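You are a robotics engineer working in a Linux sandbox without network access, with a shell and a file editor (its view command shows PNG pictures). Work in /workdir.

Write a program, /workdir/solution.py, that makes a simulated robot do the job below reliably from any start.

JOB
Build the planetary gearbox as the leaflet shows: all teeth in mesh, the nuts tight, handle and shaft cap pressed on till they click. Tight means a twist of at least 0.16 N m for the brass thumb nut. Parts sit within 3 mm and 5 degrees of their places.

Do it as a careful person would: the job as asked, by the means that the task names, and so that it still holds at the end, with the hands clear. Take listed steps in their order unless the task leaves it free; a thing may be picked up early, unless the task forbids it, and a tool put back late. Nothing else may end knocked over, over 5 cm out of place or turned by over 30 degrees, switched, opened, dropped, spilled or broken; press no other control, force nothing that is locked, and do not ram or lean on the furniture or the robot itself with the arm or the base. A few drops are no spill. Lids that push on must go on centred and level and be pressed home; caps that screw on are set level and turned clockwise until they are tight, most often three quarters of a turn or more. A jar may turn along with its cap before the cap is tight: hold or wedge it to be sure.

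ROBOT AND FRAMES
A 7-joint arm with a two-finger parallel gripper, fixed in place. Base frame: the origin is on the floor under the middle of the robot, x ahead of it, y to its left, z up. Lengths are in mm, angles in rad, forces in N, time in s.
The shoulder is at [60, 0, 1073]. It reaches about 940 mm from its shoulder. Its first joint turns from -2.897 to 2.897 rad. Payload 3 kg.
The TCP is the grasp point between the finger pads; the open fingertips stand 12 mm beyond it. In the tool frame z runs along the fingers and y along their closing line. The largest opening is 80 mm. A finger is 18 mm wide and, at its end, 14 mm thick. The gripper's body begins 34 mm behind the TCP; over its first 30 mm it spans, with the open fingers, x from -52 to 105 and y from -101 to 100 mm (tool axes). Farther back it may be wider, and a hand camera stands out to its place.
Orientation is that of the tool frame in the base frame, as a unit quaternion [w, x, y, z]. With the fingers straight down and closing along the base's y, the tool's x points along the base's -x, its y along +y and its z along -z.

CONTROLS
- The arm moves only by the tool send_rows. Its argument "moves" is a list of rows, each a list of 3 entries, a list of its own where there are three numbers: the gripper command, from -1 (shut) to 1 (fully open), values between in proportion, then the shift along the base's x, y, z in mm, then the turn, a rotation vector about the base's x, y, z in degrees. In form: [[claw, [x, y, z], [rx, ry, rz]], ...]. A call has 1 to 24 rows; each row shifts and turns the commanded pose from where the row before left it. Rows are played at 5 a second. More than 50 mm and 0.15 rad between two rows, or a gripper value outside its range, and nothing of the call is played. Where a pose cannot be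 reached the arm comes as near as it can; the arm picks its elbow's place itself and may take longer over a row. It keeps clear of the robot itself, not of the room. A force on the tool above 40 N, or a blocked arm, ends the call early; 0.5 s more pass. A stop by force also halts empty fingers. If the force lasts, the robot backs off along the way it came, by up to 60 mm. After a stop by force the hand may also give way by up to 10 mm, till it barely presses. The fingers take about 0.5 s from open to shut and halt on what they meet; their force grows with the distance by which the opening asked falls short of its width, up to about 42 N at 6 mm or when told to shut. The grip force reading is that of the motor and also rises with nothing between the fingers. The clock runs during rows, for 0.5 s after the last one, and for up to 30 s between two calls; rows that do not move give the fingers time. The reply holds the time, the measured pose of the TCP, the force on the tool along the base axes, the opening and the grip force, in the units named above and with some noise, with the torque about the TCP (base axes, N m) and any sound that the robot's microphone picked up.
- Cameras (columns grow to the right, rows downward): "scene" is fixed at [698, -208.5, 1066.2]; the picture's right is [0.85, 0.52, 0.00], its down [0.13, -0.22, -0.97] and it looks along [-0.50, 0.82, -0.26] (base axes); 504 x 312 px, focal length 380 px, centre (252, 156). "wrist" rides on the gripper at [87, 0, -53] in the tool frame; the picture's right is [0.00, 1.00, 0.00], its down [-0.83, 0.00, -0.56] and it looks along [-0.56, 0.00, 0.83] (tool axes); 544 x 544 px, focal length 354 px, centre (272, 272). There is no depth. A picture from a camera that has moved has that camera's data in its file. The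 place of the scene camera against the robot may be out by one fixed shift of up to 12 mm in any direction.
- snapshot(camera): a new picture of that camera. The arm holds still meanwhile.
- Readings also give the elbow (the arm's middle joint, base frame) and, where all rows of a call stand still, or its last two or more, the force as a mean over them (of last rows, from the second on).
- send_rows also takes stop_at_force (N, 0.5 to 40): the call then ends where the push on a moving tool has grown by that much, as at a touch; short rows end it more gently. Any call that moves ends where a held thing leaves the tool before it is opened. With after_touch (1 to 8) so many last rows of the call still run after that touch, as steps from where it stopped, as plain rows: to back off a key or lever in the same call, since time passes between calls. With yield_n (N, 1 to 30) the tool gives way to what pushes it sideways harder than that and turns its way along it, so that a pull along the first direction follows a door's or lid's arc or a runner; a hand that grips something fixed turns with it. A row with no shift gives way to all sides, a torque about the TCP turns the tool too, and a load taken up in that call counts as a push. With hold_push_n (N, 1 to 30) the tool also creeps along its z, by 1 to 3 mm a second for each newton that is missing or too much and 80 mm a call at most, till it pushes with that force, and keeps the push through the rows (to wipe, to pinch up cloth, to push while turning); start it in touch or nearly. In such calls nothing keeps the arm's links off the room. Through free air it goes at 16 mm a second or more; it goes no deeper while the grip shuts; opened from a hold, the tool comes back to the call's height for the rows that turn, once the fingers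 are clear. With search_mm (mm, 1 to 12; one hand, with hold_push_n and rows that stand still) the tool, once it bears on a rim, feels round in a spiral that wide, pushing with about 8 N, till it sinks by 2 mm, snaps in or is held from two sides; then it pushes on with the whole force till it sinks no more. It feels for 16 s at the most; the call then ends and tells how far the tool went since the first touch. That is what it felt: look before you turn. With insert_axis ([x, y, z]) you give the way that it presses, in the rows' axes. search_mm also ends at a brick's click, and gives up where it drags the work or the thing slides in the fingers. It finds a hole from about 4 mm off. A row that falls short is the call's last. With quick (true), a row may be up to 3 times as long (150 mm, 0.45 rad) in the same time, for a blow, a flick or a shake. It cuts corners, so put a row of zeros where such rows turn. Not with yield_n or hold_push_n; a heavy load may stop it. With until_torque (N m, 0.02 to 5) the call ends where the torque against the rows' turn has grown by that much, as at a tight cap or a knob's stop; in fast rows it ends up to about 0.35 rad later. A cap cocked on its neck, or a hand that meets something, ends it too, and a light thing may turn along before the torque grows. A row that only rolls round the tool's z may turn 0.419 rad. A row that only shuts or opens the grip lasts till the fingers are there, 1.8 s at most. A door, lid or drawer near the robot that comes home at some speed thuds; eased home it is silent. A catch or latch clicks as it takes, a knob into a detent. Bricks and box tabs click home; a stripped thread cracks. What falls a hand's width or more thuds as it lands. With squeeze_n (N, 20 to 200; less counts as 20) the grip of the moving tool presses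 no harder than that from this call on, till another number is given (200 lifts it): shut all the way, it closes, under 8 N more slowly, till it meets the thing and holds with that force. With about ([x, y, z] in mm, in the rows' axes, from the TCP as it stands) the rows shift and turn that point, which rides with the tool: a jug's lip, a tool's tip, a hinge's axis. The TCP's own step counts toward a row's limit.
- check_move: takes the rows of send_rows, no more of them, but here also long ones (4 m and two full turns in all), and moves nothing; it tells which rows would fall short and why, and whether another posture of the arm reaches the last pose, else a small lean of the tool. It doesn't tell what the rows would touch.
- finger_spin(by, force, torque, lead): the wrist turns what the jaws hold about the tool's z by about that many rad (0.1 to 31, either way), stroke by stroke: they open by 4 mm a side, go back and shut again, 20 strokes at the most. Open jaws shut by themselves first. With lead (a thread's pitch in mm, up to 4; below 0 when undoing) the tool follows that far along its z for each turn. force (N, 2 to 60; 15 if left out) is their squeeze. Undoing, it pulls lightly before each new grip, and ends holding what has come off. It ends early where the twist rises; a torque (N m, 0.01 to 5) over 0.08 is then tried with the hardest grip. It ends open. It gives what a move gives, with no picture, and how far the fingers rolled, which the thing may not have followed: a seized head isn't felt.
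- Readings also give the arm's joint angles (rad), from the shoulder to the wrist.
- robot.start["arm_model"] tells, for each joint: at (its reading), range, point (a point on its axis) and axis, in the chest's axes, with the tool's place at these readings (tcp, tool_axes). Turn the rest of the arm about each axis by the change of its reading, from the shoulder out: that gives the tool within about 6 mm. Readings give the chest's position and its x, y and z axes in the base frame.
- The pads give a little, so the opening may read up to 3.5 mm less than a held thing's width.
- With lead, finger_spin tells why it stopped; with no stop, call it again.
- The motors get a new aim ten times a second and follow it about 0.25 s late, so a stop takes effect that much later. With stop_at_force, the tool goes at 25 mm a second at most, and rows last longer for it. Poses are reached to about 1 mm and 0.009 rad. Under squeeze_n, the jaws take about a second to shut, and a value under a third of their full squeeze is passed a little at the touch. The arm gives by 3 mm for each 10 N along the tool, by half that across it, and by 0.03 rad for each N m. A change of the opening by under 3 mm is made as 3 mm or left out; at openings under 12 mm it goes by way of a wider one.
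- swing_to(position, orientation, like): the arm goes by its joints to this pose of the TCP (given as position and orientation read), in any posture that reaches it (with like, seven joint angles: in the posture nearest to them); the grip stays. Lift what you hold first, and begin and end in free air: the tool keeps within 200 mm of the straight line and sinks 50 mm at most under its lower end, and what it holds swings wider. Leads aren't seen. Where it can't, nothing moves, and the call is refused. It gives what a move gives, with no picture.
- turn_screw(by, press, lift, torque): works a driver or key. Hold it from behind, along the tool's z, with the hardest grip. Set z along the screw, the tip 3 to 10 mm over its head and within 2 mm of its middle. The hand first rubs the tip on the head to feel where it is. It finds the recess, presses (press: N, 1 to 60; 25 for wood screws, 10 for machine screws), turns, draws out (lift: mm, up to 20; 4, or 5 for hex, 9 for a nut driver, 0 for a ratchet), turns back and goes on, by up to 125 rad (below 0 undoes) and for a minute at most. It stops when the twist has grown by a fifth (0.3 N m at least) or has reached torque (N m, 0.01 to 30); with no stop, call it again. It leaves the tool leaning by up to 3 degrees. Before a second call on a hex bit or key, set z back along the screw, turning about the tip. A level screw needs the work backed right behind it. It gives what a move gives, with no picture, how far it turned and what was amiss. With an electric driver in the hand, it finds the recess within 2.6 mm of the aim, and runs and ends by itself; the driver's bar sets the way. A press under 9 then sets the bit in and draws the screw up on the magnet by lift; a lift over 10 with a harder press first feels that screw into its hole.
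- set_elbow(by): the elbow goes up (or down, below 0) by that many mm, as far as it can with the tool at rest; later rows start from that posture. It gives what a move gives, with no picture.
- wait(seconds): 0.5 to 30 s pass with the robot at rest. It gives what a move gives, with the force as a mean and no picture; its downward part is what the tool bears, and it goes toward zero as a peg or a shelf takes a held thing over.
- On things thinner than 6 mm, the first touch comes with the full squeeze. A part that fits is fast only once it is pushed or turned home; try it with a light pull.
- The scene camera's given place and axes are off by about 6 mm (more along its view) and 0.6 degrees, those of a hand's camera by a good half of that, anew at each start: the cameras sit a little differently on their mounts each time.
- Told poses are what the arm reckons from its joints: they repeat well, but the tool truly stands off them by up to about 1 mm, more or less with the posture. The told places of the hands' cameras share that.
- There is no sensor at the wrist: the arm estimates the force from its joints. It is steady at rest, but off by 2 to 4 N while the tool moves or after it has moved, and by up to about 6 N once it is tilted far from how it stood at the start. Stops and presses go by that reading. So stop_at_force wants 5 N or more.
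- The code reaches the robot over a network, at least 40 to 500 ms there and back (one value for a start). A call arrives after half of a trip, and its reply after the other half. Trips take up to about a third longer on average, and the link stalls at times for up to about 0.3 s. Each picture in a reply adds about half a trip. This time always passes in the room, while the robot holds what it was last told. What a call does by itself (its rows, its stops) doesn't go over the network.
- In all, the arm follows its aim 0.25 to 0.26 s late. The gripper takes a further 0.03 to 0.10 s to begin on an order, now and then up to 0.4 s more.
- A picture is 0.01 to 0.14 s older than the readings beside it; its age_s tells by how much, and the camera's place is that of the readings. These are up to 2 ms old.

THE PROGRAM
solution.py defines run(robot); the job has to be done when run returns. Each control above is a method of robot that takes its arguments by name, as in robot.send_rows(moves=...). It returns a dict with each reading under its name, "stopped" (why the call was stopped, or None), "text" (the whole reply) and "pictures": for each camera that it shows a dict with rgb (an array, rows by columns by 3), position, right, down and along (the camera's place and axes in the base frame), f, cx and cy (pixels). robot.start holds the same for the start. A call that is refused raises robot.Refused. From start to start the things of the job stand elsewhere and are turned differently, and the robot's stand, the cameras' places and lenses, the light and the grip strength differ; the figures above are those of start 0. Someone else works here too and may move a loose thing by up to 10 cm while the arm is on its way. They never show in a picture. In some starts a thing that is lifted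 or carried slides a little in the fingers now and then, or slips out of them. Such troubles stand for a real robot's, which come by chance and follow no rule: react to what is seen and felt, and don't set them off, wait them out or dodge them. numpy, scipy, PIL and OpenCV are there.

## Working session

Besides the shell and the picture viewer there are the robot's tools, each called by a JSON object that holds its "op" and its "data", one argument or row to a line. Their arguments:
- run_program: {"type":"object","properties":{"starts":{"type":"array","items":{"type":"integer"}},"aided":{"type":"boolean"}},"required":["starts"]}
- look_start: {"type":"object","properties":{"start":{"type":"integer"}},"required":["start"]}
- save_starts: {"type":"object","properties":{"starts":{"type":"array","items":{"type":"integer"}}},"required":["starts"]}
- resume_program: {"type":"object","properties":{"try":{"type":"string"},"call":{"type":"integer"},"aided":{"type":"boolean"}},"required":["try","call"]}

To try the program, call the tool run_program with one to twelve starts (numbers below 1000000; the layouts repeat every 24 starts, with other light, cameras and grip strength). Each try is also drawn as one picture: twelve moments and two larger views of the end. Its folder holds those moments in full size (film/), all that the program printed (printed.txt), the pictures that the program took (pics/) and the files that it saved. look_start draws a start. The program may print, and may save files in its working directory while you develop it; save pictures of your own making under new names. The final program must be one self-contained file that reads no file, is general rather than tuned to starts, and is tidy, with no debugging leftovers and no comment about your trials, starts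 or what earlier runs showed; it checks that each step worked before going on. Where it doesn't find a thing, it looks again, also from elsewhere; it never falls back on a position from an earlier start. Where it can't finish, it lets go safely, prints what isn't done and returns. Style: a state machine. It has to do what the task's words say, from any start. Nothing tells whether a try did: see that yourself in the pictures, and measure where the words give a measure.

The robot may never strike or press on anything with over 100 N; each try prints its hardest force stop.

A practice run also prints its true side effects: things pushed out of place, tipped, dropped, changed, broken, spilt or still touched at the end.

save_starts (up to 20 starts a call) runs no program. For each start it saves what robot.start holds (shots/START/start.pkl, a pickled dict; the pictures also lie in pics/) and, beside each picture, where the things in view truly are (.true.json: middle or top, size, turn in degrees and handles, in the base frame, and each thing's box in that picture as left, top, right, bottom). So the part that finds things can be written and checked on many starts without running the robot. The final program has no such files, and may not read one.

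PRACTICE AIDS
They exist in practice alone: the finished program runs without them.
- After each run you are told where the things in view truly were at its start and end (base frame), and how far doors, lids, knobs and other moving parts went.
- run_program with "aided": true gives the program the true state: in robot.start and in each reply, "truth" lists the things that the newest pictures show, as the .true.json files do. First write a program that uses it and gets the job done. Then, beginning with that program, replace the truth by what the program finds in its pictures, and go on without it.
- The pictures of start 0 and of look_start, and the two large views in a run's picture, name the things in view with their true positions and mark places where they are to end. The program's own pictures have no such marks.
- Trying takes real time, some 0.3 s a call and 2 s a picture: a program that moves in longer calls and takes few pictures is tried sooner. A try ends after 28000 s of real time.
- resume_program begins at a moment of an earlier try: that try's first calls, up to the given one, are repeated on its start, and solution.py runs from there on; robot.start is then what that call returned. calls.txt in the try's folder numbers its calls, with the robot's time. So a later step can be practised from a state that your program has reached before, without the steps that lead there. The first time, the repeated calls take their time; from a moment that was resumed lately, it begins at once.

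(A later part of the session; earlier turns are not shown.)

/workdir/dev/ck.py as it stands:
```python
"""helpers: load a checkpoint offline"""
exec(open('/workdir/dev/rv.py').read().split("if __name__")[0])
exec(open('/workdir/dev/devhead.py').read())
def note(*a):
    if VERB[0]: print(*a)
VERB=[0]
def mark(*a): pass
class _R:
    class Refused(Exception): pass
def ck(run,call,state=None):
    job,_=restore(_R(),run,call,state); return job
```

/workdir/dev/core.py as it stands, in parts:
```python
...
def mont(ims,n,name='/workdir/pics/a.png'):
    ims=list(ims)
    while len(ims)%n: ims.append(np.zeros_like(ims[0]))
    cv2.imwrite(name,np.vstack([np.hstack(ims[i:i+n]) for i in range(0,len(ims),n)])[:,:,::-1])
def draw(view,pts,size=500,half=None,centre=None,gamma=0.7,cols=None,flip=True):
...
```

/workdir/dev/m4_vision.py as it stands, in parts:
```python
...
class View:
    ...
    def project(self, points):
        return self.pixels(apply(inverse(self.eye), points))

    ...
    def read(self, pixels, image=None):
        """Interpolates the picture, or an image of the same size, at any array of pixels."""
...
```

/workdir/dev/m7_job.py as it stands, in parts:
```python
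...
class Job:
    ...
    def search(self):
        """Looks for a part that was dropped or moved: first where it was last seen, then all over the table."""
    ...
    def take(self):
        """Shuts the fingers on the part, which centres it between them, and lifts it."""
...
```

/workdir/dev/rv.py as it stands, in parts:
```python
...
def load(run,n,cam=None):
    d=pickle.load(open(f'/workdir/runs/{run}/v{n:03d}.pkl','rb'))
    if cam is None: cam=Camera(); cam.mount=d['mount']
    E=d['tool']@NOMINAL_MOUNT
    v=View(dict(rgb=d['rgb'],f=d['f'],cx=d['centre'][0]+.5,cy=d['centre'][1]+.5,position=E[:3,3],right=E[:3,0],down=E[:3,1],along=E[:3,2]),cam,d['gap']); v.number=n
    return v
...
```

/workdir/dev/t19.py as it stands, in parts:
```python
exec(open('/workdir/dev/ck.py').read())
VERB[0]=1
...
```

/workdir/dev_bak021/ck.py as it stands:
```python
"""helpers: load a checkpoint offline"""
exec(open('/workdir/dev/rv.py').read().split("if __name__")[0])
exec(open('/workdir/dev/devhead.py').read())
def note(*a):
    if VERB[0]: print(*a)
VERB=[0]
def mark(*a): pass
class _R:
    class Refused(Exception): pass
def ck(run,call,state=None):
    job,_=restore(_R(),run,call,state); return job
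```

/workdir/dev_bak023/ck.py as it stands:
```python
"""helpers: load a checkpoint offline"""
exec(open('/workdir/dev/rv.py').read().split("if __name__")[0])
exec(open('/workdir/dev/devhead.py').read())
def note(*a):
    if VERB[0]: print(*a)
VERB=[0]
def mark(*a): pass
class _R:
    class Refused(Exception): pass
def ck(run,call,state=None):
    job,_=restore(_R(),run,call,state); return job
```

View /workdir/pics/a.png

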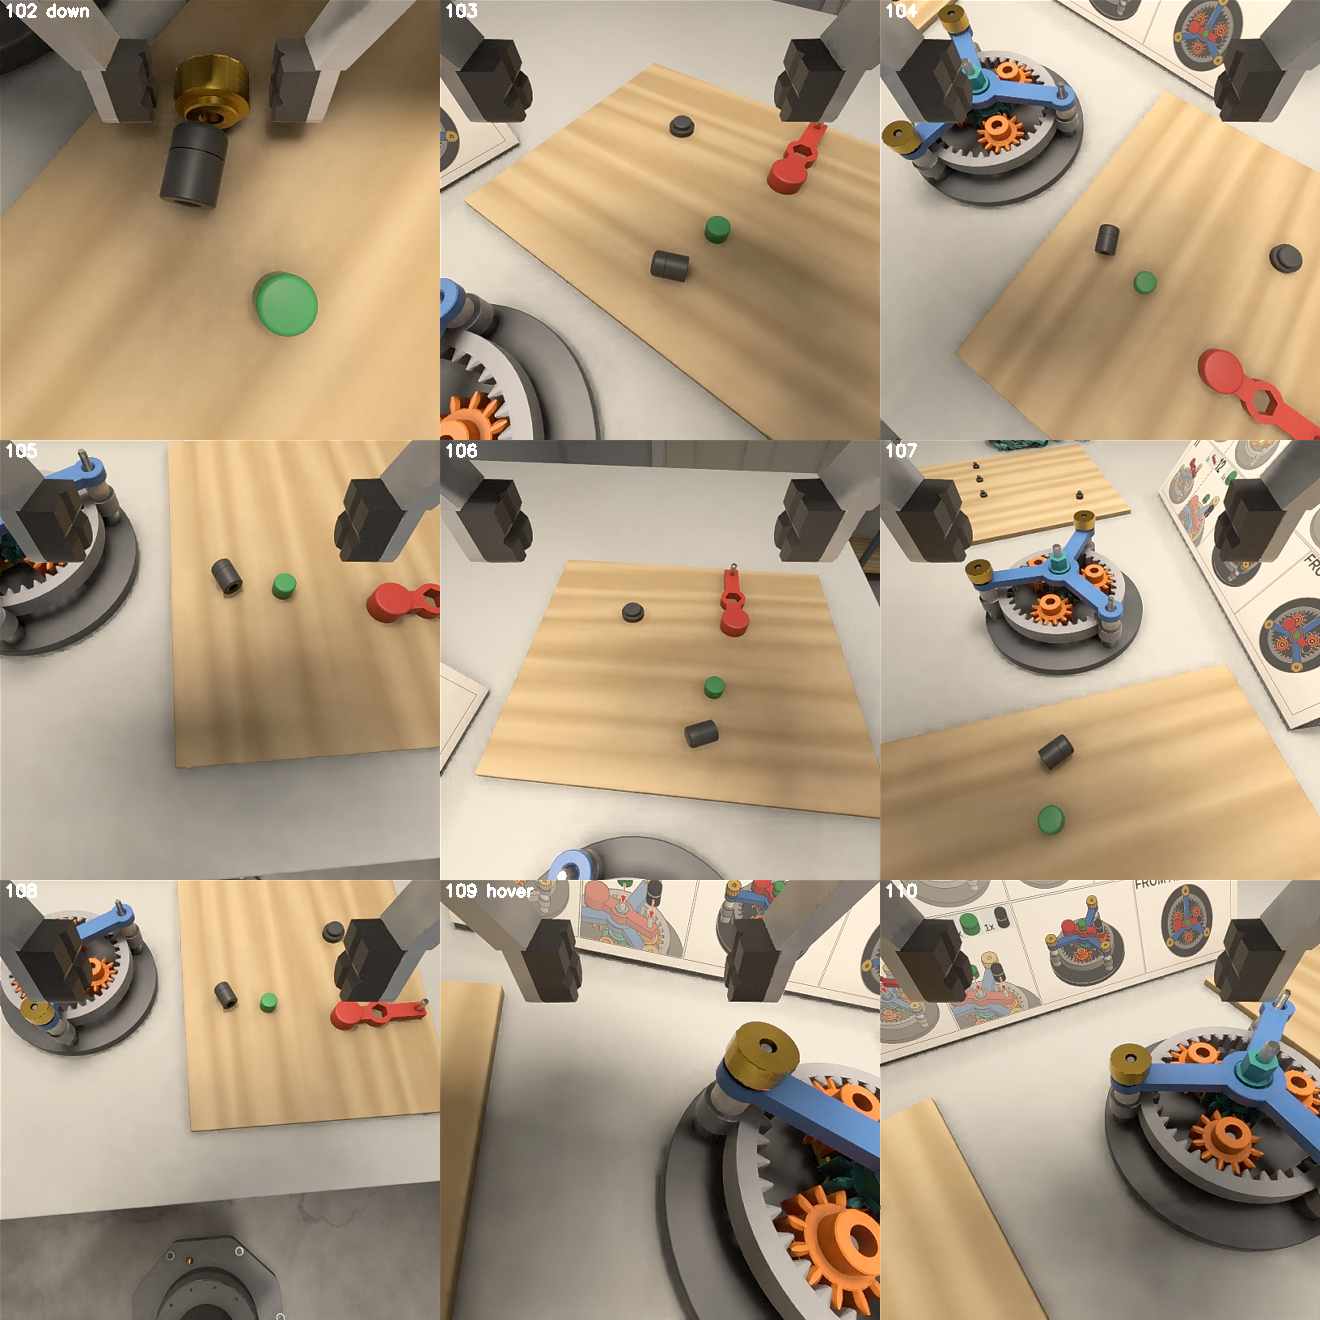

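```bash
cd /workdir; cat > dev/dt.py <<'E'
import sys,re
for run in sys.argv[1:]:
    print('==',run); out=''; stops=[l for l in open(f'/workdir/runs/{run}/printed.txt').read().split('\n') if l.startswith('Stopped')]
    for l in open(f'/workdir/runs/{run}/log.txt').read().split('\n'):
        if l.startswith('====='):
            w=l.split()
            if w[1]=='next_one': print(out); out=f'{w[-1]:>4}'
            elif w[1] in('search','set_down','take','make_way'): out+=' '+w[1][:4]
        elif l.startswith('TESTDROP'): out+=' |'+l[9:].replace('from foot','@')
        elif l.startswith('TRUTH dropped'): out+=' tilt'+str(re.findall(r'\], (\S+?)\)',l))
        elif l.startswith('DROPPED') and not prev.startswith('TRUTH'): out+=' !NAT'
        elif l.startswith('SLIPPED'): out+=' !SLIP'
        elif l.startswith('RESULT'): out+=' => '+l[7:]+(' :: '+stops.pop(0)[9:] if 'STUCK' in l and stops else '')
        prev=l
    print(out)
E
python dev/dt.py 024_start26 024_start27 024_start29 | cut -c1-250; grep -h "TRUTH" runs/024_start26/log.txt | head -5 | cut -c1-300
```

```text
== 024_start26

  34 take |planet @ 74 tilt['0', '0', '0', '0', '0', '0', '0'] sear take => ok planet setbacks 1
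  64 take |bridge @ 197 tilt['14'] sear take => ok bridge setbacks 1 => STUCK bridge :: there is no place to put the bridge down
  93 take |cap @ 165 tilt[] sear take set_ sear take set_ take => ok cap setbacks 4
 169 take |nut @ 86 tilt['0'] sear take => ok nut setbacks 1
 201 take |planet @ 54 tilt['0', '0', '0', '0', '0', '0', '0'] sear take => ok planet setbacks 1
 231 take |cap @ 89 tilt[] sear take set_ sear take sear => STUCK cap :: cap: the fingers meet something on their way to it
 378 take set_ take |handle @ 195 tilt[] sear take => ok handle setbacks 2
 431 take |sleeve @ 74 tilt['90', '0', '90'] sear take => ok sleeve setbacks 2
 465 take |nut @ 74 tilt['0'] sear sear take => ok nut setbacks 2
 505 take |bearing @ 175 tilt['0', '0', '0'] sear take => ok bearing setbacks 1
 538 take |bearing @ 105 tilt['0', '0', '180'] sear take => ok bearing setbacks 1
 570 take |sleeve @ 197 tilt['90', '90', '90'] sear take set_ take => ok sleeve setbacks 2
 617 take |nut @ 149 tilt['41'] sear take => ok nut setbacks 1
 679 take |planet @ 126 tilt['0', '0', '0', '0', '0', '0'] sear take => ok planet setbacks 1
 709 take |nut @ 124 tilt[] sear sear sear take set_ sear take set_ sear take => ok nut setbacks 11
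 834 take |carrier @ 136 tilt['12'] sear take => ok carrier setbacks 1
 864 take |ring @ 70 tilt['30', '0', '0', '180'] sear => STUCK ring :: no ring was found
 936 take |crank @ 100 tilt['0'] sear make sear make sear make => STUCK crank :: the hand cannot get at the crank
 967 sear take |sun @ 83 tilt['90'] sear => STUCK sun :: no sun was found
1047 take |collar @ 79 tilt['90'] sear => STUCK collar :: no collar was found
1121
== 024_start27

  34 take |collar @ 153 tilt['0'] sear take => ok collar setbacks 1
  66 take |sleeve @ 181 tilt['90', '0', '0'] sear take => ok sleeve setbacks 1
  98 take |bearing @ 190 tilt['0', '0', '0'] sear take => ok bearing setbacks 1
 131 take |planet @ 227 tilt['0', '0', '0', '0', '0', '0', '0'] sear take => ok planet setbacks 1
 161 take |nut @ 166 tilt['0'] sear take => ok nut setbacks 1
 193 take |nut @ 131 tilt['0'] sear take => ok nut setbacks 1
 225 take |planet @ 78 tilt['0', '0', '19', '0', '0', '0', '0'] sear take => ok planet setbacks 1
 261 take |ring @ 201 tilt['0', '0', '0'] sear take => ok ring setbacks 1 => STUCK ring :: there is no place to put the ring down
 291 take |planet @ 126 tilt['0', '0', '19', '0', '0', '0', '0'] sear take => ok planet setbacks 1
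 321 take |cap @ 179 tilt[] sear take => ok cap setbacks 1
 358 take |sun @ 69 tilt['109'] sear => STUCK sun :: no sun was found
 430 take |carrier @ 134 tilt['13'] sear => STUCK carrier :: no carrier was found
 503 take |bridge @ 94 tilt['0'] sear take => ok bridge setbacks 1
 533 sear take |handle @ 127 tilt[] sear take => ok handle setbacks 2
 577 take |cap @ 117 tilt[] sear take set_ sear take set_ take => ok cap setbacks 4
 645 take |nut @ 84 tilt['87'] sear sear take => ok nut setbacks 2
 691 take |nut @ 142 tilt['0'] sear sear sear sear sear => STUCK nut :: no nut was found
 846 take |sleeve @ 152 tilt['89', '52', '0'] sear make sear take => ok sleeve setbacks 2
 884 take |bearing @ 98 tilt['0', '0', '180'] sear take => ok bearing setbacks 1
 916 take |crank @ 232 tilt['90'] sear => STUCK crank :: no crank was found
 988
== 024_start29

  34 take |crank @ 214 tilt['12'] sear make sear make sear make => STUCK crank :: the hand cannot get at the crank
  65 take |nut @ 163 tilt[] sear take => ok nut setbacks 1
 150 take |sun @ 108 tilt['0'] sear take => ok sun setbacks 1
 180 take |bearing @ 90 tilt['0', '0', '0'] sear take => ok bearing setbacks 1
 212 take |ring @ 84 tilt['2', '0', '0', '0'] sear take => ok ring setbacks 1 => STUCK ring :: there is no place to put the ring down
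 247 take |sleeve @ 202 tilt['0', '180', '0'] sear take => ok sleeve setbacks 1
 279 take |planet @ 204 tilt['0', '0', '0', '0', '0', '0', '0'] sear take => ok planet setbacks 1
 309 take |planet @ 173 tilt['0', '0', '0', '0', '0', '0', '0'] sear take => ok planet setbacks 1
 339 take |cap @ 128 tilt[] sear take => ok cap setbacks 1
 375 take |nut @ 164 tilt['39'] sear sear take set_ take => ok nut setbacks 7
 456 take |bearing @ 84 tilt['151', '0', '0'] sear take => ok bearing setbacks 1
 489 take |nut @ 151 tilt['40'] sear take set_ take => ok nut setbacks 2
 534 sear take |sleeve @ 61 tilt['0', '180', '0'] sear sear take => ok sleeve setbacks 3
 582 take |cap @ 110 tilt[] sear take => ok cap setbacks 1
 616 sear take set_ take |handle @ 123 tilt[] sear make sear sear sear make sear make => STUCK handle :: the hand cannot get at the handle
 737 take |collar @ 145 tilt['0'] sear take => ok collar setbacks 12
 835 take |carrier @ 125 tilt['2'] sear take => ok carrier setbacks 1
 865 take |bridge @ 177 tilt['0'] sear take => ok bridge setbacks 1 => STUCK bridge :: there is no place to put the bridge down
 895 take |planet @ 82 tilt['0', '150', '2', '0', '0', '0', '0'] sear take => ok planet setbacks 1
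 925 take |nut @ 97 tilt[] sear sear => STUCK nut :: no nut was found
1017
TRUTH dropped planet [([725.0, 431.0, 760.0], 0), ([558.0, 607.0, 755.0], 0), ([493.0, 604.0, 760.0], 0), ([557.0, 552.0, 755.0], 0), ([598.0, 346.0, 752.0], 0), ([555.0, 497.0, 755.0], 0), ([486.0, 437.0, 760.0], 0)]
TRUTH recovered planet [([725.0, 431.0, 760.0], 0), ([493.0, 604.0, 760.0], 0), ([557.0, 552.0, 755.0], 0), ([598.0, 346.0, 752.0], 0), ([555.0, 497.0, 755.0], 0), ([486.0, 436.0, 773.0], 0)]
TRUTH dropped bridge [([710.0, 18.0, 761.0], 14)]
TRUTH recovered bridge [([711.0, 18.0, 775.0], 13)]
TRUTH stuck bridge [([711.0, 18.0, 775.0], 13)]
```

```bash
cd /workdir; f(){ python dev/lg.py $1 $2 $3 | grep -v "^BOX\|^REAL\|^=====\|SETBACK\|^{" | cut -c1-170 | tr '\n' ';' | sed 's/;VIEW//g; s/np.True_/T/g; s/np.False_/F/g; s/array//g' | cut -c1-${4:-1500}; echo; echo; }; f 024_start26 864 936; f 024_start26 936 967; f 024_start26 967 1047 2200;  f 024_start26 1047 1121; f 024_start27 358 430; f 024_start27 430 503; f 024_start27 916 988; f 024_start29 34 65
```

```text
no checkpoint Can't pickle <class '<run_path>.K'>: import of module '<run_path>' failed;PLAN ring 13 ((16.1), ([777.35, 44.74, 762.08, 58.9 , 0.02, -0.22]));no checkpoint Can't pickle <class '<run_path>.K'>: import of module '<run_path>' failed 228;RESIGHT [ 4.17 -0.31 -0.18 0.29 0.12 0.66] 0.60 [0.47] 229;DOWN [ 4.18 -0.41 -0. 0.21 0.26 0.69] 0.58 [673.24 560.5 748.26];no checkpoint Can't pickle <class '<run_path>.K'>: import of module '<run_path>' failed;no checkpoint Can't pickle <class '<run_path>.K'>: import of module '<run_path>' failed;wait {'seconds': 2} t2098.1 p[678.0, 311.5, 847.8] F[-0.8, -1.3, -1.3] T[0.11, -0.03, 0.11] gap51.7 q7 1.21 mean force: [-0.82, -1.32, -1.37];TESTDROP ring from foot 70;TRUTH dropped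 ring [([667.0, 270.0, 789.0], 30), ([562.0, 605.0, 755.0], 0), ([477.0, 484.0, 751.0], 0), ([554.0, 302.0, 743.0], 180)];DROPPED;no checkpoint Can't pickle <class '<run_path>.K'>: import of module '<run_path>' failed 230 231 232; seen ring [602. 303.5 759.72] 0.0 False;DETECT ring [] 233 234 235; seen ring [494. 411.5 747.72] 0.10 (([501.39, 422.66, 743.79]), 0, F); seen ring [742. 71.5 747.72] 0.22 (([737.49, 64.43, 742.33]), 0, T); seen ring [622. 71.5 747.72] 0.15 (([618.71, 52.48, 748.77]), 17, F);DETECT ring [] 236 237 238 239 240 241 242 243 244 245 246 247; seen ring [356.93 792.6 759.72] 0.0 False; seen ring [496.93 54.6 747.72] 0.0 False; seen ring [258.93 802.6 747.72] 0.0 False; seen ring [ 738.93 -119.4 759.72] 0.0 False; seen ring [732.93 66.6 7


no checkpoint Can't pickle <class '<run_path>.K'>: import of module '<run_path>' failed;PLAN crank 13 ((5.8), ([520.63, -8.02, 761.54, -58.23, 0.2 , 0.35]));no checkpoint Can't pickle <class '<run_path>.K'>: import of module '<run_path>' failed 259;RESIGHT [ 0.66 0.67 0.48 -0.09 -0.22 -0.09] 0.77 [0.68] 260;DOWN [ 0.89 0.52 0.11 -0.46 -0.19 -0.14] 0.68 [576.25 -72.15 748.15];no checkpoint Can't pickle <class '<run_path>.K'>: import of module '<run_path>' failed;no checkpoint Can't pickle <class '<run_path>.K'>: import of module '<run_path>' failed;wait {'seconds': 2} t2263.3 p[651.4, 144.9, 846.1] F[-0.4, -3.1, -1.5] T[0.3, -0.06, -0.02] gap51.7 q7 0.62 mean force: [-0.21, -3.07, -1.51];TESTDROP crank from foot 100;TRUTH dropped crank [([639.0, 138.0, 752.0], 0)];DROPPED;no checkpoint Can't pickle <class '<run_path>.K'>: import of module '<run_path>' failed 261 262 263; seen crank [639.4 138.9 747.72] 0.84 (([639.59, 138. , 740.51]), 0, T);DETECT crank [(([639.59, 138. , 740.51]), 0)];no checkpoint Can't pickle <class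 '<run_path>.K'>: import of module '<run_path>' failed;PLAN crank 13 None;PLAN crank 7 None;no checkpoint Can't pickle <class '<run_path>.K'>: import of module '<run_path>' failed;no checkpoint Can't pickle <class '<run_path>.K'>: import of module '<run_path>' failed 264 265 266; seen crank [639.64 138.04 747.72] 0.84 (([639.81, 138.07, 740.2 ]), 0, T);DETECT crank [(([639.81, 138.07, 740.2 ]), 0)];no checkpoint Can't pickle <class '<run_path>.K'>: import of modu


no checkpoint Can't pickle <class '<run_path>.K'>: import of module '<run_path>' failed;PLAN sun 13 ((0.4), ([651.59, 4.5 , 786.51, 3.15, 0.16, -0.29]));no checkpoint Can't pickle <class '<run_path>.K'>: import of module '<run_path>' failed 270;RESIGHT [-1.68 3.69 -0.36 -0.34 0.3 2.15] 0.15 [-0.12];no checkpoint Can't pickle <class '<run_path>.K'>: import of module '<run_path>' failed 271 272 273; seen sun [731.54 69.09 759.72] 0.75 (([733.41, 68.69, 748.6 ]), 0, T);DETECT sun [(([733.41, 68.69, 748.6 ]), 0)];no checkpoint Can't pickle <class '<run_path>.K'>: import of module '<run_path>' failed;PLAN sun 13 ((0.2), ([676.86, 5.84, 786.6 , -7.51, -0.16, -0.23]));no checkpoint Can't pickle <class '<run_path>.K'>: import of module '<run_path>' failed 274;RESIGHT [-0.04 0.19 -0.2 0.21 0.13 -0.51] 0.73 [0.56] 275;DOWN [-0.02 0.12 -0.2 0.15 0.06 -0.31] 0.63 [733.38 68.8 748.39];no checkpoint Can't pickle <class '<run_path>.K'>: import of module '<run_path>' failed;no checkpoint Can't pickle <class '<run_path>.K'>: import of module '<run_path>' failed;wait {'seconds': 2} t2337.2 p[696.7, 172.5, 872.5] F[-1.9, -1.0, -0.9] T[0.07, -0.1, 0.09] gap52.1 q7 0.33 mean force: [-1.89, -0.97, -0.85];TESTDROP sun from foot 83;TRUTH dropped sun [([693.0, 176.0, 762.0], 90)];DROPPED;no checkpoint Can't pickle <class '<run_path>.K'>: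 import of module '<run_path>' failed 276 277 278; seen sun [694.7 164.5 771.72] 0.23 (([682.94, 166.13, 768.14]), 90, T);DETECT sun [] 279 280 281; seen sun [696.7 164.5 771.72] 0.28 (([693.48, 166.9 , 751.88]), 0, T);DETECT sun [] 282 283 284 285 286 287 288 289 290 291 292 293; seen sun [698.7 162.91 759.72] 0.26 (([694.53, 165.1 , 745.88]), 0, T);DETECT sun [] 294 295 296 297 298 299 300 301 302 303 304; seen sun [698.72 162.91 759.72] 0.23 (([694.33, 171.15, 746.21]), 0, False); seen sun [260.72 312.91 779.72] 0.0 False; seen sun [360.72 240.91 779.72] 0.0 False;DETECT sun [];no checkpoint Can't pickle <class '<run_path>.K'>: import of module '<run_path>' failed;TRUTH stuck sun [([693.0, 176.0, 762.0], 90)];RESULT STUCK sun;no checkpoint Can't pickle <class '<run_path>.K'>: import of module '<run_path>' failed;


no checkpoint Can't pickle <class '<run_path>.K'>: import of module '<run_path>' failed;PLAN collar 13 ((28.5), ([710.98, 39.64, 761.53, -3.43, 0.06, 0.21]));no checkpoint Can't pickle <class '<run_path>.K'>: import of module '<run_path>' failed 305;RESIGHT [ 4.34 -0.28 -0.58 0.36 -0.05 -0. ] 0.81 [0.61] 306;DOWN [ 4.36 -0.2 -0.46 1. -0.3 -0. ] 0.66 [611.74 453.23 747.57];no checkpoint Can't pickle <class '<run_path>.K'>: import of module '<run_path>' failed;no checkpoint Can't pickle <class '<run_path>.K'>: import of module '<run_path>' failed;wait {'seconds': 2} t2476.2 p[649.7, 323.8, 846.1] F[0.4, 2.0, -0.4] T[0.12, 0.2, -0.02] gap52.4 q7 0.27 mean force: [0.41, 1.96, -0.45];TESTDROP collar from foot 79;TRUTH dropped collar [([635.0, 352.0, 750.0], 90)];DROPPED;no checkpoint Can't pickle <class '<run_path>.K'>: import of module '<run_path>' failed 307 308 309; seen collar [635.7 353.8 747.72] 0.0 False; seen collar [621.7 353.8 771.72] 0.0 False;DETECT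 collar [] 310 311 312; seen collar [641.7 351.8 747.72] 0.30 (([633.02, 357.36, 744.1 ]), 90, F);DETECT collar [] 313 314 315 316 317 318 319 320 321 322 323 324; seen collar [628.77 354.79 759.72] 0.33 (([636.49, 350.46, 752.81]), 90, T);DETECT collar [] 325 326 327 328 329 330 331 332 333 334 335; seen collar [628.77 354.79 759.72] 0.33 (([636.45, 350.45, 752.81]), 90, T);DETECT collar [];no checkpoint Can't pickle <class '<run_path>.K'>: import of module '<run_path>' failed;TRUTH stuck collar [];RESULT STUCK collar;no ch


PLAN sun 13 ((8.0), ([817.4 , 41.46, 789.08, -5.88, -1.41, -15.18])) 92;RESIGHT [-0.03 0.21 -1.04 -0.19 0.1 -0.64] 0.62 [0.36] 93;DOWN [-0.03 0.21 -1.18 -0.31 0.13 -0.37] 0.56 [675.12 543.53 748. ];wait {'seconds': 2} t632.5 p[557.2, 581.0, 880.9] F[1.2, -2.1, 0.4] T[0.0, 0.02, -0.01] gap51.6 q7 -0.10 mean force: [1.13, -2.16, 0.44];TESTDROP sun from foot 69;TRUTH dropped sun [([565.0, 532.0, 756.0], 109)];DROPPED 94 95 96; seen sun [569.2 539. 771.6] 0.20 (([573.2 , 539.53, 746.13]), 0, T);DETECT sun [] 97 98 99; seen sun [573.2 543. 759.6] 0.20 (([574.01, 541.77, 740.02]), 0, T);DETECT sun [] 100 101 102 103 104 105 106 107 108 109 110 111; seen sun [572.89 542.63 759.6 ] 0.22 (([570.67, 543.2 , 736.94]), 0, T);DETECT sun [] 112 113 114 115 116 117 118 119 120 121 122; seen sun [572.89 542.63 759.6 ] 0.20 (([573.17, 546. , 734.19]), 0, F); seen sun [102.89 474.63 779.6 ] 0.0 False;DETECT sun [];TRUTH stuck sun [([565.0, 532.0, 756.0], 109)];RESULT STUCK sun;


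PLAN carrier 13 None;PLAN carrier 7 ((17.9), ([767.6 , 69.22, 761.05, 83.38, 0.08, 0.02])) 123;RESIGHT [-1.05 -0.2 -0.31 -0.02 -0.01 -0.63] 0.75 [0.56] 124;DOWN [-1.12 -0.33 -0.38 -0.11 0.14 -0.59] 0.65 [360.91 702.04 747.62];wait {'seconds': 2} t731.6 p[393.7, 690.7, 845.8] F[-1.8, 0.1, 1.1] T[-0.06, -0.21, -0.11] gap52.0 q7 -0.97 mean force: [-1.86, 0.1, 1.07];TESTDROP carrier from foot 134;TRUTH dropped carrier [([389.0, 684.0, 764.0], 13)];DROPPED 125 126 127; seen carrier [385.7 682.7 759.6] 0.61 (([384.29, 684.35, 751.33]), 13, F);DETECT carrier [] 128 129 130; seen carrier [387.7 684.7 759.6] 0.59 (([384.56, 684.21, 750.67]), 13, F); seen carrier [153.7 598.7 783.6] 0.0 False;DETECT carrier [] 131 132 133 134 135 136 137 138 139 140 141 142; seen carrier [385.32 683.03 759.6 ] 0.59 (([384.54, 684.22, 750.73]), 13, F); seen carrier [601.32 409.03 747.6 ] 0.12 (([602.85, 407.14, 738.07]), 60, F); seen carrier [537.32 393.03 759.6 ] 0.0 False; seen carrier [547.32 485.03 759.6 ] 0.0 False; seen carrier [-48.68 725.03 779.6 ] 0.0 False; seen carrier [ 19.32 631.03 779.6 ] 0.0 False;DETECT carrier [] 143 144 145 146 147 148 149 150 151 152 153; seen carrier [387.32 685.03 759.6 ] 0.58 (([384.5 , 684.22, 750.77]), 13, F); seen carrier [537.32 393.03 759.6 ] 0.0 False; seen carrier [599.32 407.03 759.6 ] 0.09 (([595.55, 409.08, 755.41]), 46, F); seen carrier [547.32 485.03 759.6 ] 0.16 (([548.24, 478.12, 770.24]), 68, F); seen carrier [-168.68 567.03 779.6 ] 0.0 False; seen c


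PLAN crank 13 ((5.9), ([672.36, 25.32, 761.2 , -66.27, -0.33, 0.13])) 292;RESIGHT [ 1.2 1.2 0.8 0.37 0.09 -0.37] 0.76 [0.67] 293;DOWN [ 1.75 0.84 -0.22 -0.27 -0.41 -0.48] 0.60 [669.53 288.39 747.47];wait {'seconds': 2} t1620.5 p[624.0, 409.2, 825.8] F[-0.4, -1.9, 0.6] T[0.04, -0.26, -0.08] gap52.0 q7 0.72 mean force: [-0.43, -1.9, 0.58];TESTDROP crank from foot 232;TRUTH dropped crank [([640.0, 412.0, 762.0], 90)];DROPPED 294 295 296; seen crank [628. 407.2 771.6] 0.29 (([635.72, 410.33, 755.25]), 0, T);DETECT crank [] 297 298 299; seen crank [628. 405.2 771.6] 0.22 (([636.81, 411.31, 753.69]), 0, F);DETECT crank [] 300 301 302 303 304 305 306 307 308 309 310 311; seen crank [630.75 440.77 747.6 ] 0.22 (([634.02, 416.33, 747.08]), 0, F); seen crank [280.75 714.77 759.6 ] 0.0 False; seen crank [214.75 668.77 747.6 ] 0.0 False; seen crank [354.75 616.77 747.6 ] 0.0 False;DETECT crank [] 312 313 314 315 316 317 318 319 320 321 322; seen crank [638.74 412.77 759.6 ] 0.21 (([636.71, 411.2 , 754.27]), 1, F); seen crank [282.74 720.77 747.6 ] 0.0 False; seen crank [214.74 668.77 747.6 ] 0.0 False; seen crank [354.74 616.77 747.6 ] 0.0 False;DETECT crank [];TRUTH stuck crank [([640.0, 412.0, 762.0], 90)];RESULT STUCK crank;


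PLAN crank 13 ((10.6), ([546.25, 27.38, 760.84, -72.42, -0.15, 0.38])) 17;RESIGHT [-0.83 0.23 1.05 0.39 -0.07 -0. ] 0.77 [0.64] 18;DOWN [-0.87 0.14 1.06 0.33 -0.05 -0.04] 0.67 [544.2 251.42 748.4 ];wait {'seconds': 2} t80.9 p[510.7, 378.7, 846.0] F[1.7, -0.3, -0.6] T[-0.01, 0.05, 0.01] gap51.7 q7 0.42 mean force: [1.65, -0.26, -0.57];TESTDROP crank from foot 214;TRUTH dropped crank [([519.0, 348.0, 766.0], 12)];DROPPED 19 20 21; seen crank [518.7 348.7 759.85] 0.67 (([520.19, 350.41, 754.21]), 12, T);DETECT crank [(([520.19, 350.41, 754.21]), 12)];PLAN crank 13 None;PLAN crank 7 None 22 23 24; seen crank [520.83 348.29 759.85] 0.65 (([520.25, 350.12, 754.24]), 12, T);DETECT crank [(([520.25, 350.12, 754.24]), 12)];PLAN crank 13 None;PLAN crank 7 None 25 26 27; seen crank [520.86 348.2 759.85] 0.62 (([520.04, 349.89, 754.68]), 11, T);DETECT crank [(([520.04, 349.89, 754.68]), 11)];PLAN crank 13 None;PLAN crank 7 None;TRUTH stuck crank [([519.0, 348.0, 766.0], 12)];RESULT STUCK crank;no checkpoint Can't pickle <class '<run_path>.K'>: import of module '<run_path>' failed;
```

```bash
cd /workdir; cat > /tmp/a.py <<'E'
exec(open('/workdir/dev/ck.py').read())
C=[('024_start26',232,(667,270,789),272),('024_start26',261,(639,138,752),150),('024_start26',276,(693,176,762),120),('024_start26',307,(635,352,750),100),
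('024_start27',94,(565,532,756),120),('024_start27',125,(389,684,764),150),('024_start27',294,(640,412,762),150),('024_start29',19,(519,348,766),150),('024_start26',278,(693,176,762),120)]
ims=[]
for run,n,p,h in C:
    v=load(run,n); im=draw(v,np.array([[-99,-99.]]),440,half=h,centre=v.project(np.array(p,float)) if h<272 else np.array([272,272.]),cols=[(0,0,0)]); cv2.putText(im,f'{run[-2:]} {n}',(4,16),0,.55,(255,255,255),2); ims.append(im)
mont(ims,3)
E
python /tmp/a.py
```

```text
(no output)
```

View /workdir/pics/a.png

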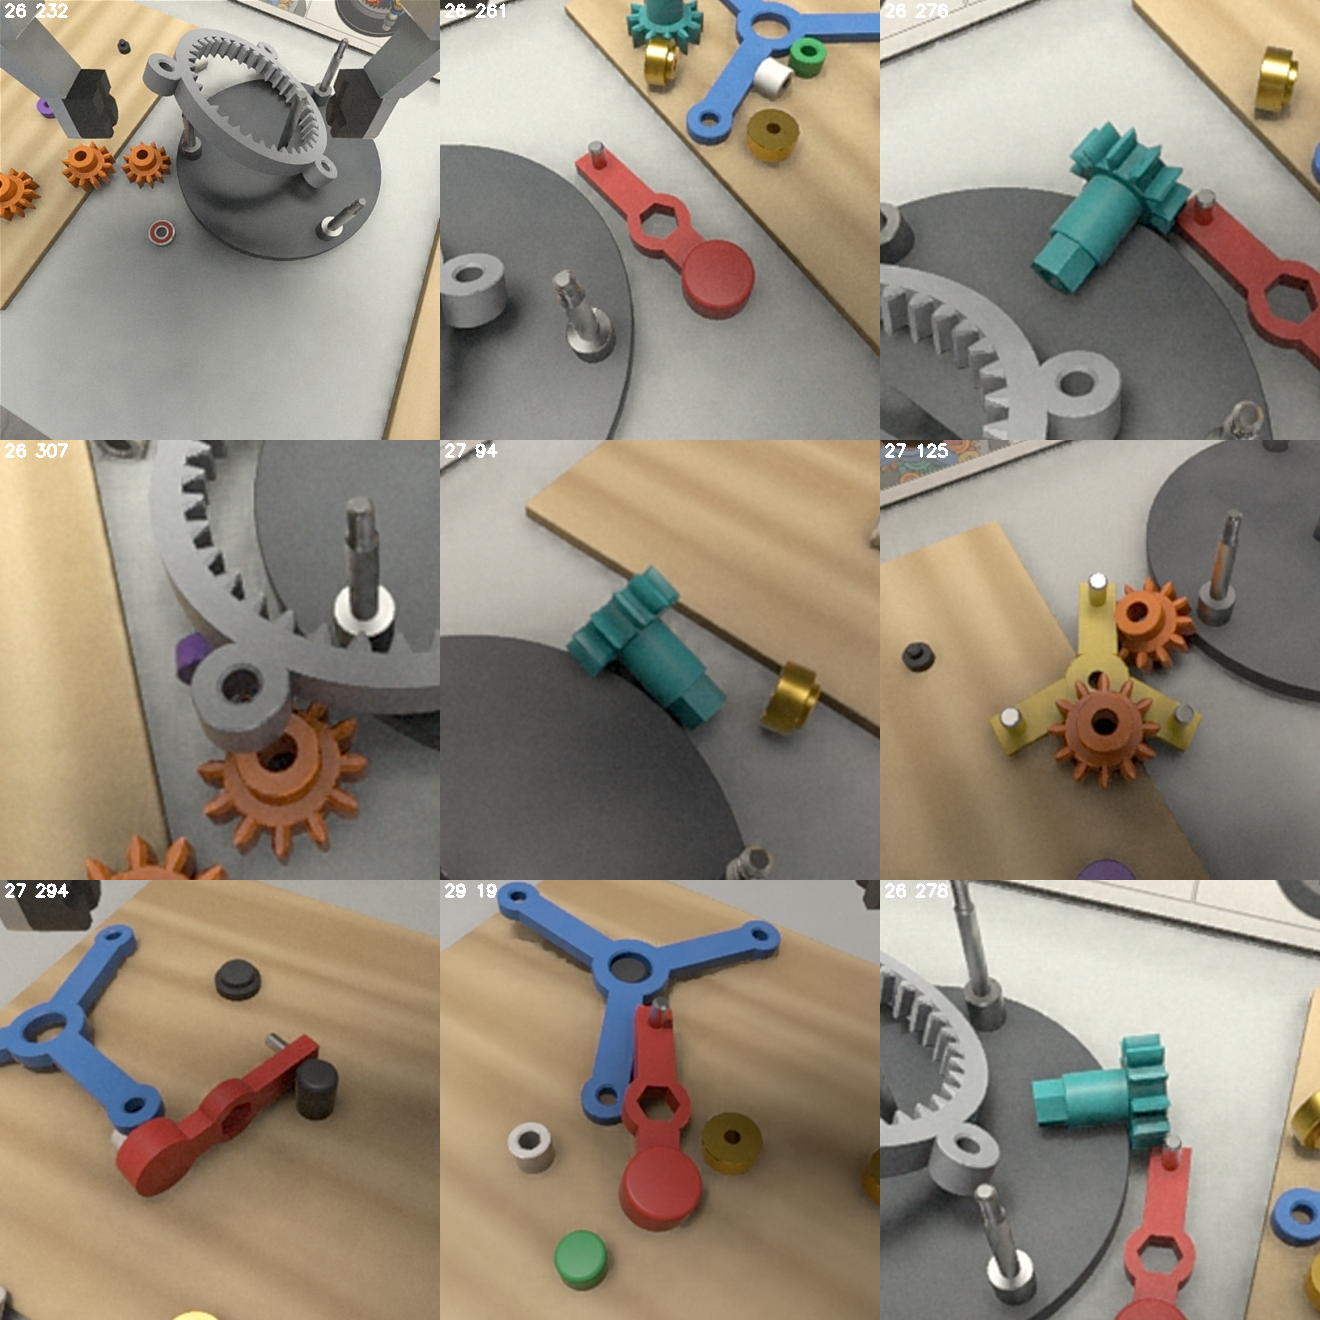

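```bash
cd /workdir; cat > /tmp/a.py <<'E'
import glob,re,numpy as np
n_take={}
for f in sorted(glob.glob('/workdir/runs/*/log.txt')):
    L=open(f).read().split('\n'); foot=None; st=None; take=None; run=f.split('/')[-2]; cnt=0; out=[]
    for i,l in enumerate(L):
        if l.startswith('FOOT'): foot=np.array([float(x) for x in re.search(r'\[(.*?)\]',l)[1].split()])
        if l.startswith('====='):
            st=l.split()[1:3]
            if st[0]=='take': take=None; cnt+=1
        m=re.search(r'p\[(.*?)\]',l)
        if m and st:
            p=np.array([float(x) for x in m[1].split(',')])
            if st[0]=='take' and take is None: take=p
            if 'left the tool' in l and foot is not None and take is not None:
                out.append(f'{st[1]}/{st[0]} gone {np.linalg.norm((p-take)[:2]):.0f} up {p[2]-take[2]:.0f} foot {np.linalg.norm((p-foot)[:2]):.0f} '+re.search(r'row \d+',l+' row 0')[0])
    if cnt: print(run,cnt,out)
E
python /tmp/a.py
```

```text
008_start3 7 ['collar/carry gone 86 up 66 foot 158 row 6', 'carrier/carry gone 37 up 95 foot 158 row 5', 'bearing/set_down gone 141 up 50 foot 206 row 12']
008_start5 5 []
021_start3 10 ['bearing/take gone 1 up 15 foot 275 row 4', 'bearing/carry gone 16 up 57 foot 162 row 4', 'bearing/carry gone 0 up 20 foot 177 row 1']
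021_start5 20 []
022_start0 4 []
022_start1 2 []
022_start2 20 ['planet/carry gone 106 up 54 foot 229 row 6']
022_start4 5 []
022_start6 21 ['bearing/carry gone 151 up 56 foot 171 row 8', 'planet/carry gone 172 up 85 foot 104 row 10', 'crank/carry gone 44 up 32 foot 305 row 4']
022_start7 9 []
023_start2 3 ['nut/carry gone 125 up 85 foot 97 row 8']
023_start6 3 []
023_start7 3 []
024_start0 21 []
024_start1 18 ['nut/carry gone 138 up 85 foot 128 row 8', 'nut/set_down gone 12 up 36 foot 158 row 4']
024_start26 43 []
024_start27 38 []
024_start29 40 []
024_start4 17 []
024_start7 24 []
```

```bash
cd /workdir; cp -r dev dev_bak024; for i in 10 11 12 13 14 15 16 17 18 19; do echo "t$i: $(head -c 200 dev/t$i.py | tr '\n' ' ')"; done; cat dev/core.py; cat dev/ed.py; cat dev/build.py; ls runs; grep -n "kind\.\(skin\|rim\|outward\|first\|second\)" dev/m*.py
```

```text
t10: exec(open('/workdir/dev/shapefit.py').read()) import time L=pickle.load(open('/workdir/dev/labels.pkl','rb')) for st in map(int,sys.argv[1:]):     mount,F,parts=L[st]     cam=Camera(); cam.mount=mount
t11: exec(open('/workdir/dev/shapefit.py').read()) L=pickle.load(open('/workdir/dev/labels.pkl','rb')); ims=[] mount,F,parts=L[0]; cam=Camera(); cam.mount=mount views=[snapview('003_start0',i,cam) for i in
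t12: exec(open('/workdir/dev/shapefit.py').read()) import time L=pickle.load(open('/workdir/dev/labels.pkl','rb')); ims=[] for st,(mount,F,parts) in L.items():     cam=Camera(); cam.mount=mount; sv=[snapvi
t13: exec(open('/workdir/dev/shapefit.py').read()) import time,json L=pickle.load(open('/workdir/dev/labels.pkl','rb')); ims=[] for st,(mount,F,parts) in L.items():     cam=Camera(); cam.mount=mount; sv=[s
t14: exec(open('/workdir/dev/rv.py').read().split("if __name__")[0]) def note(*a): print(*a) class J(Job):     def __init__(s):          s.arm=Arm.__new__(Arm); s.arm.shoulder=np.array([60,0,1073.]) j=J() 
t15: exec(open('/workdir/dev/rv.py').read().split("if __name__")[0]) import re for run in ('008_start3','008_start5'):     L=open(f'/workdir/runs/{run}/log.txt').read().split('\n'); n=None; state=''     fo
t16: __name__='x' exec(open('/workdir/dev/rv.py').read()) out=[] for run,n in (('017_start3',21),('018_start3',9)):     v=load(run,n); _,_,mount,bodies=marks(run,n)[-1]; v.camera.mount=mount     foot,car,b
t17: exec(open('/workdir/dev/ck.py').read()) job=ck('021_start3',200,'align'); v=load('021_start3',56,job.arm.camera) kind=job.part.kind; others=job.box.bodies() print(job.held[:3,3]) res=[] for x in range
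t18: exec(open('/workdir/dev/ck.py').read()) HEX=Shape([hexagon(15,37.2,49.3)],[rod(8.4,37.2,49.3)],spacing=0.6) job=ck('021_start5',458,'choose'); box=job.box others=[b for b in box.bodies() if b[0] is no
t19: exec(open('/workdir/dev/ck.py').read()) VERB[0]=1 import time for run,call,n in (('021_start5',88,29),('021_start5',123,36),('021_start5',160,43),('021_start5',191,52),('021_start3',115,38),('021_star
import glob,os
for _f in sorted(glob.glob('/workdir/dev/m[0-9]*_*.py')):
    exec(compile(open(_f).read(),_f,'exec'))
import pickle,sys
np.set_printoptions(precision=3,suppress=True,linewidth=170)
def mont(ims,n,name='/workdir/pics/a.png'):
    ims=list(ims)
    while len(ims)%n: ims.append(np.zeros_like(ims[0]))
    cv2.imwrite(name,np.vstack([np.hstack(ims[i:i+n]) for i in range(0,len(ims),n)])[:,:,::-1])
def draw(view,pts,size=500,half=None,centre=None,gamma=0.7,cols=None,flip=True):
    pts=np.asarray(pts)
    if centre is None: centre=(pts.min(0)+pts.max(0))/2
    if half is None: half=(pts.max(0)-pts.min(0)).max()/2+10
    s=size/(2*half); M=np.array([[s,0,size/2-s*centre[0]],[0,s,size/2-s*centre[1]]])
    im=cv2.warpAffine((255*(view.rgb/255)**gamma).astype(np.uint8),M,(size,size),flags=cv2.INTER_CUBIC)
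    for i,p in enumerate(pts):
        q=M@[p[0],p[1],1]; cv2.circle(im,(int(q[0]*16),int(q[1]*16)),14,(0,255,0) if cols is None else cols[i],-1,cv2.LINE_AA,4)
    return im[::-1,::-1].copy() if flip else im
def edit(path,*pairs):
    path='/workdir/dev/'+path; s=open(path).read()
    for old,new in pairs:
        if isinstance(old,tuple):
            assert s.count(old[0])==1,(path,old[0],s.count(old[0]))
            a=s.index(old[0]); b=s.index(old[1],a+1) if old[1] else len(s); s=s[:a]+new+s[b:]
        else:
            assert s.count(old)==1,(path,old,s.count(old)); s=s.replace(old,new)
    open(path,'w').write(s)
"""build.py [extra.py ...] -> /workdir/solution.py (dev build);  build.py final -> clean build"""
import glob,sys,re
final=sys.argv[1:]==['final']
src=''.join(open(f).read() for f in sorted(glob.glob('/workdir/dev/m[0-9]*_*.py')))
if final:
    src=''.join(l for l in src.splitlines(True) if not l.rstrip().endswith('# dev'))
    src=re.sub(r'return keep\((.*)\)\n',r'return \1\n',src)
elif sys.argv[1:2]==['resume']:
    src+='\n'+open('/workdir/dev/devhead.py').read()+f'''
def run(robot):
    job,first=restore(_Counted(robot),{sys.argv[2]!r},{int(sys.argv[3])}); job.first=first
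    experiment(job)
def experiment(job): job.run()
'''+''.join('\n'+open(f).read() for f in sys.argv[4:])
else:
    src+='\n'+open('/workdir/dev/devhead.py').read()+''.join('\n'+open(f).read() for f in sys.argv[1:])
compile(src,'solution.py','exec')
open('/workdir/solution.py','w').write(src); print(len(src.splitlines()),'lines')
002_start0
003_start0
004_start0
004_start1
004_start10
004_start11
004_start2
004_start3
004_start4
004_start5
004_start6
004_start7
004_start8
004_start9
005_start0
006_start0
007_start0
007_start1
007_start10
007_start11
007_start2
007_start3
007_start4
007_start5
007_start6
007_start7
007_start8
007_start9
008_start3
008_start5
009_start5
010_start3
011_start3
012_start3
013_start3
014_start3
015_start3
016_start3
017_start3
018_start3
019_start3
020_start3
021_start3
021_start5
022_start0
022_start1
022_start2
022_start4
022_start6
022_start7
023_start2
023_start6
023_start7
024_start0
024_start1
024_start26
024_start27
024_start29
024_start4
024_start7
dev/m4b_search.py:39:        facing = np.maximum(sight @ kind.outward.T, 0)
dev/m4b_search.py:40:        contour = (sight @ kind.first.T) * (sight @ kind.second.T) < 0.02
dev/m4b_search.py:41:        outside = kind.first + kind.second
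dev/m4b_search.py:43:        for row, points, weight in ((0, kind.skin, facing), (2, kind.rim + 2.2 * outside, contour)):
```

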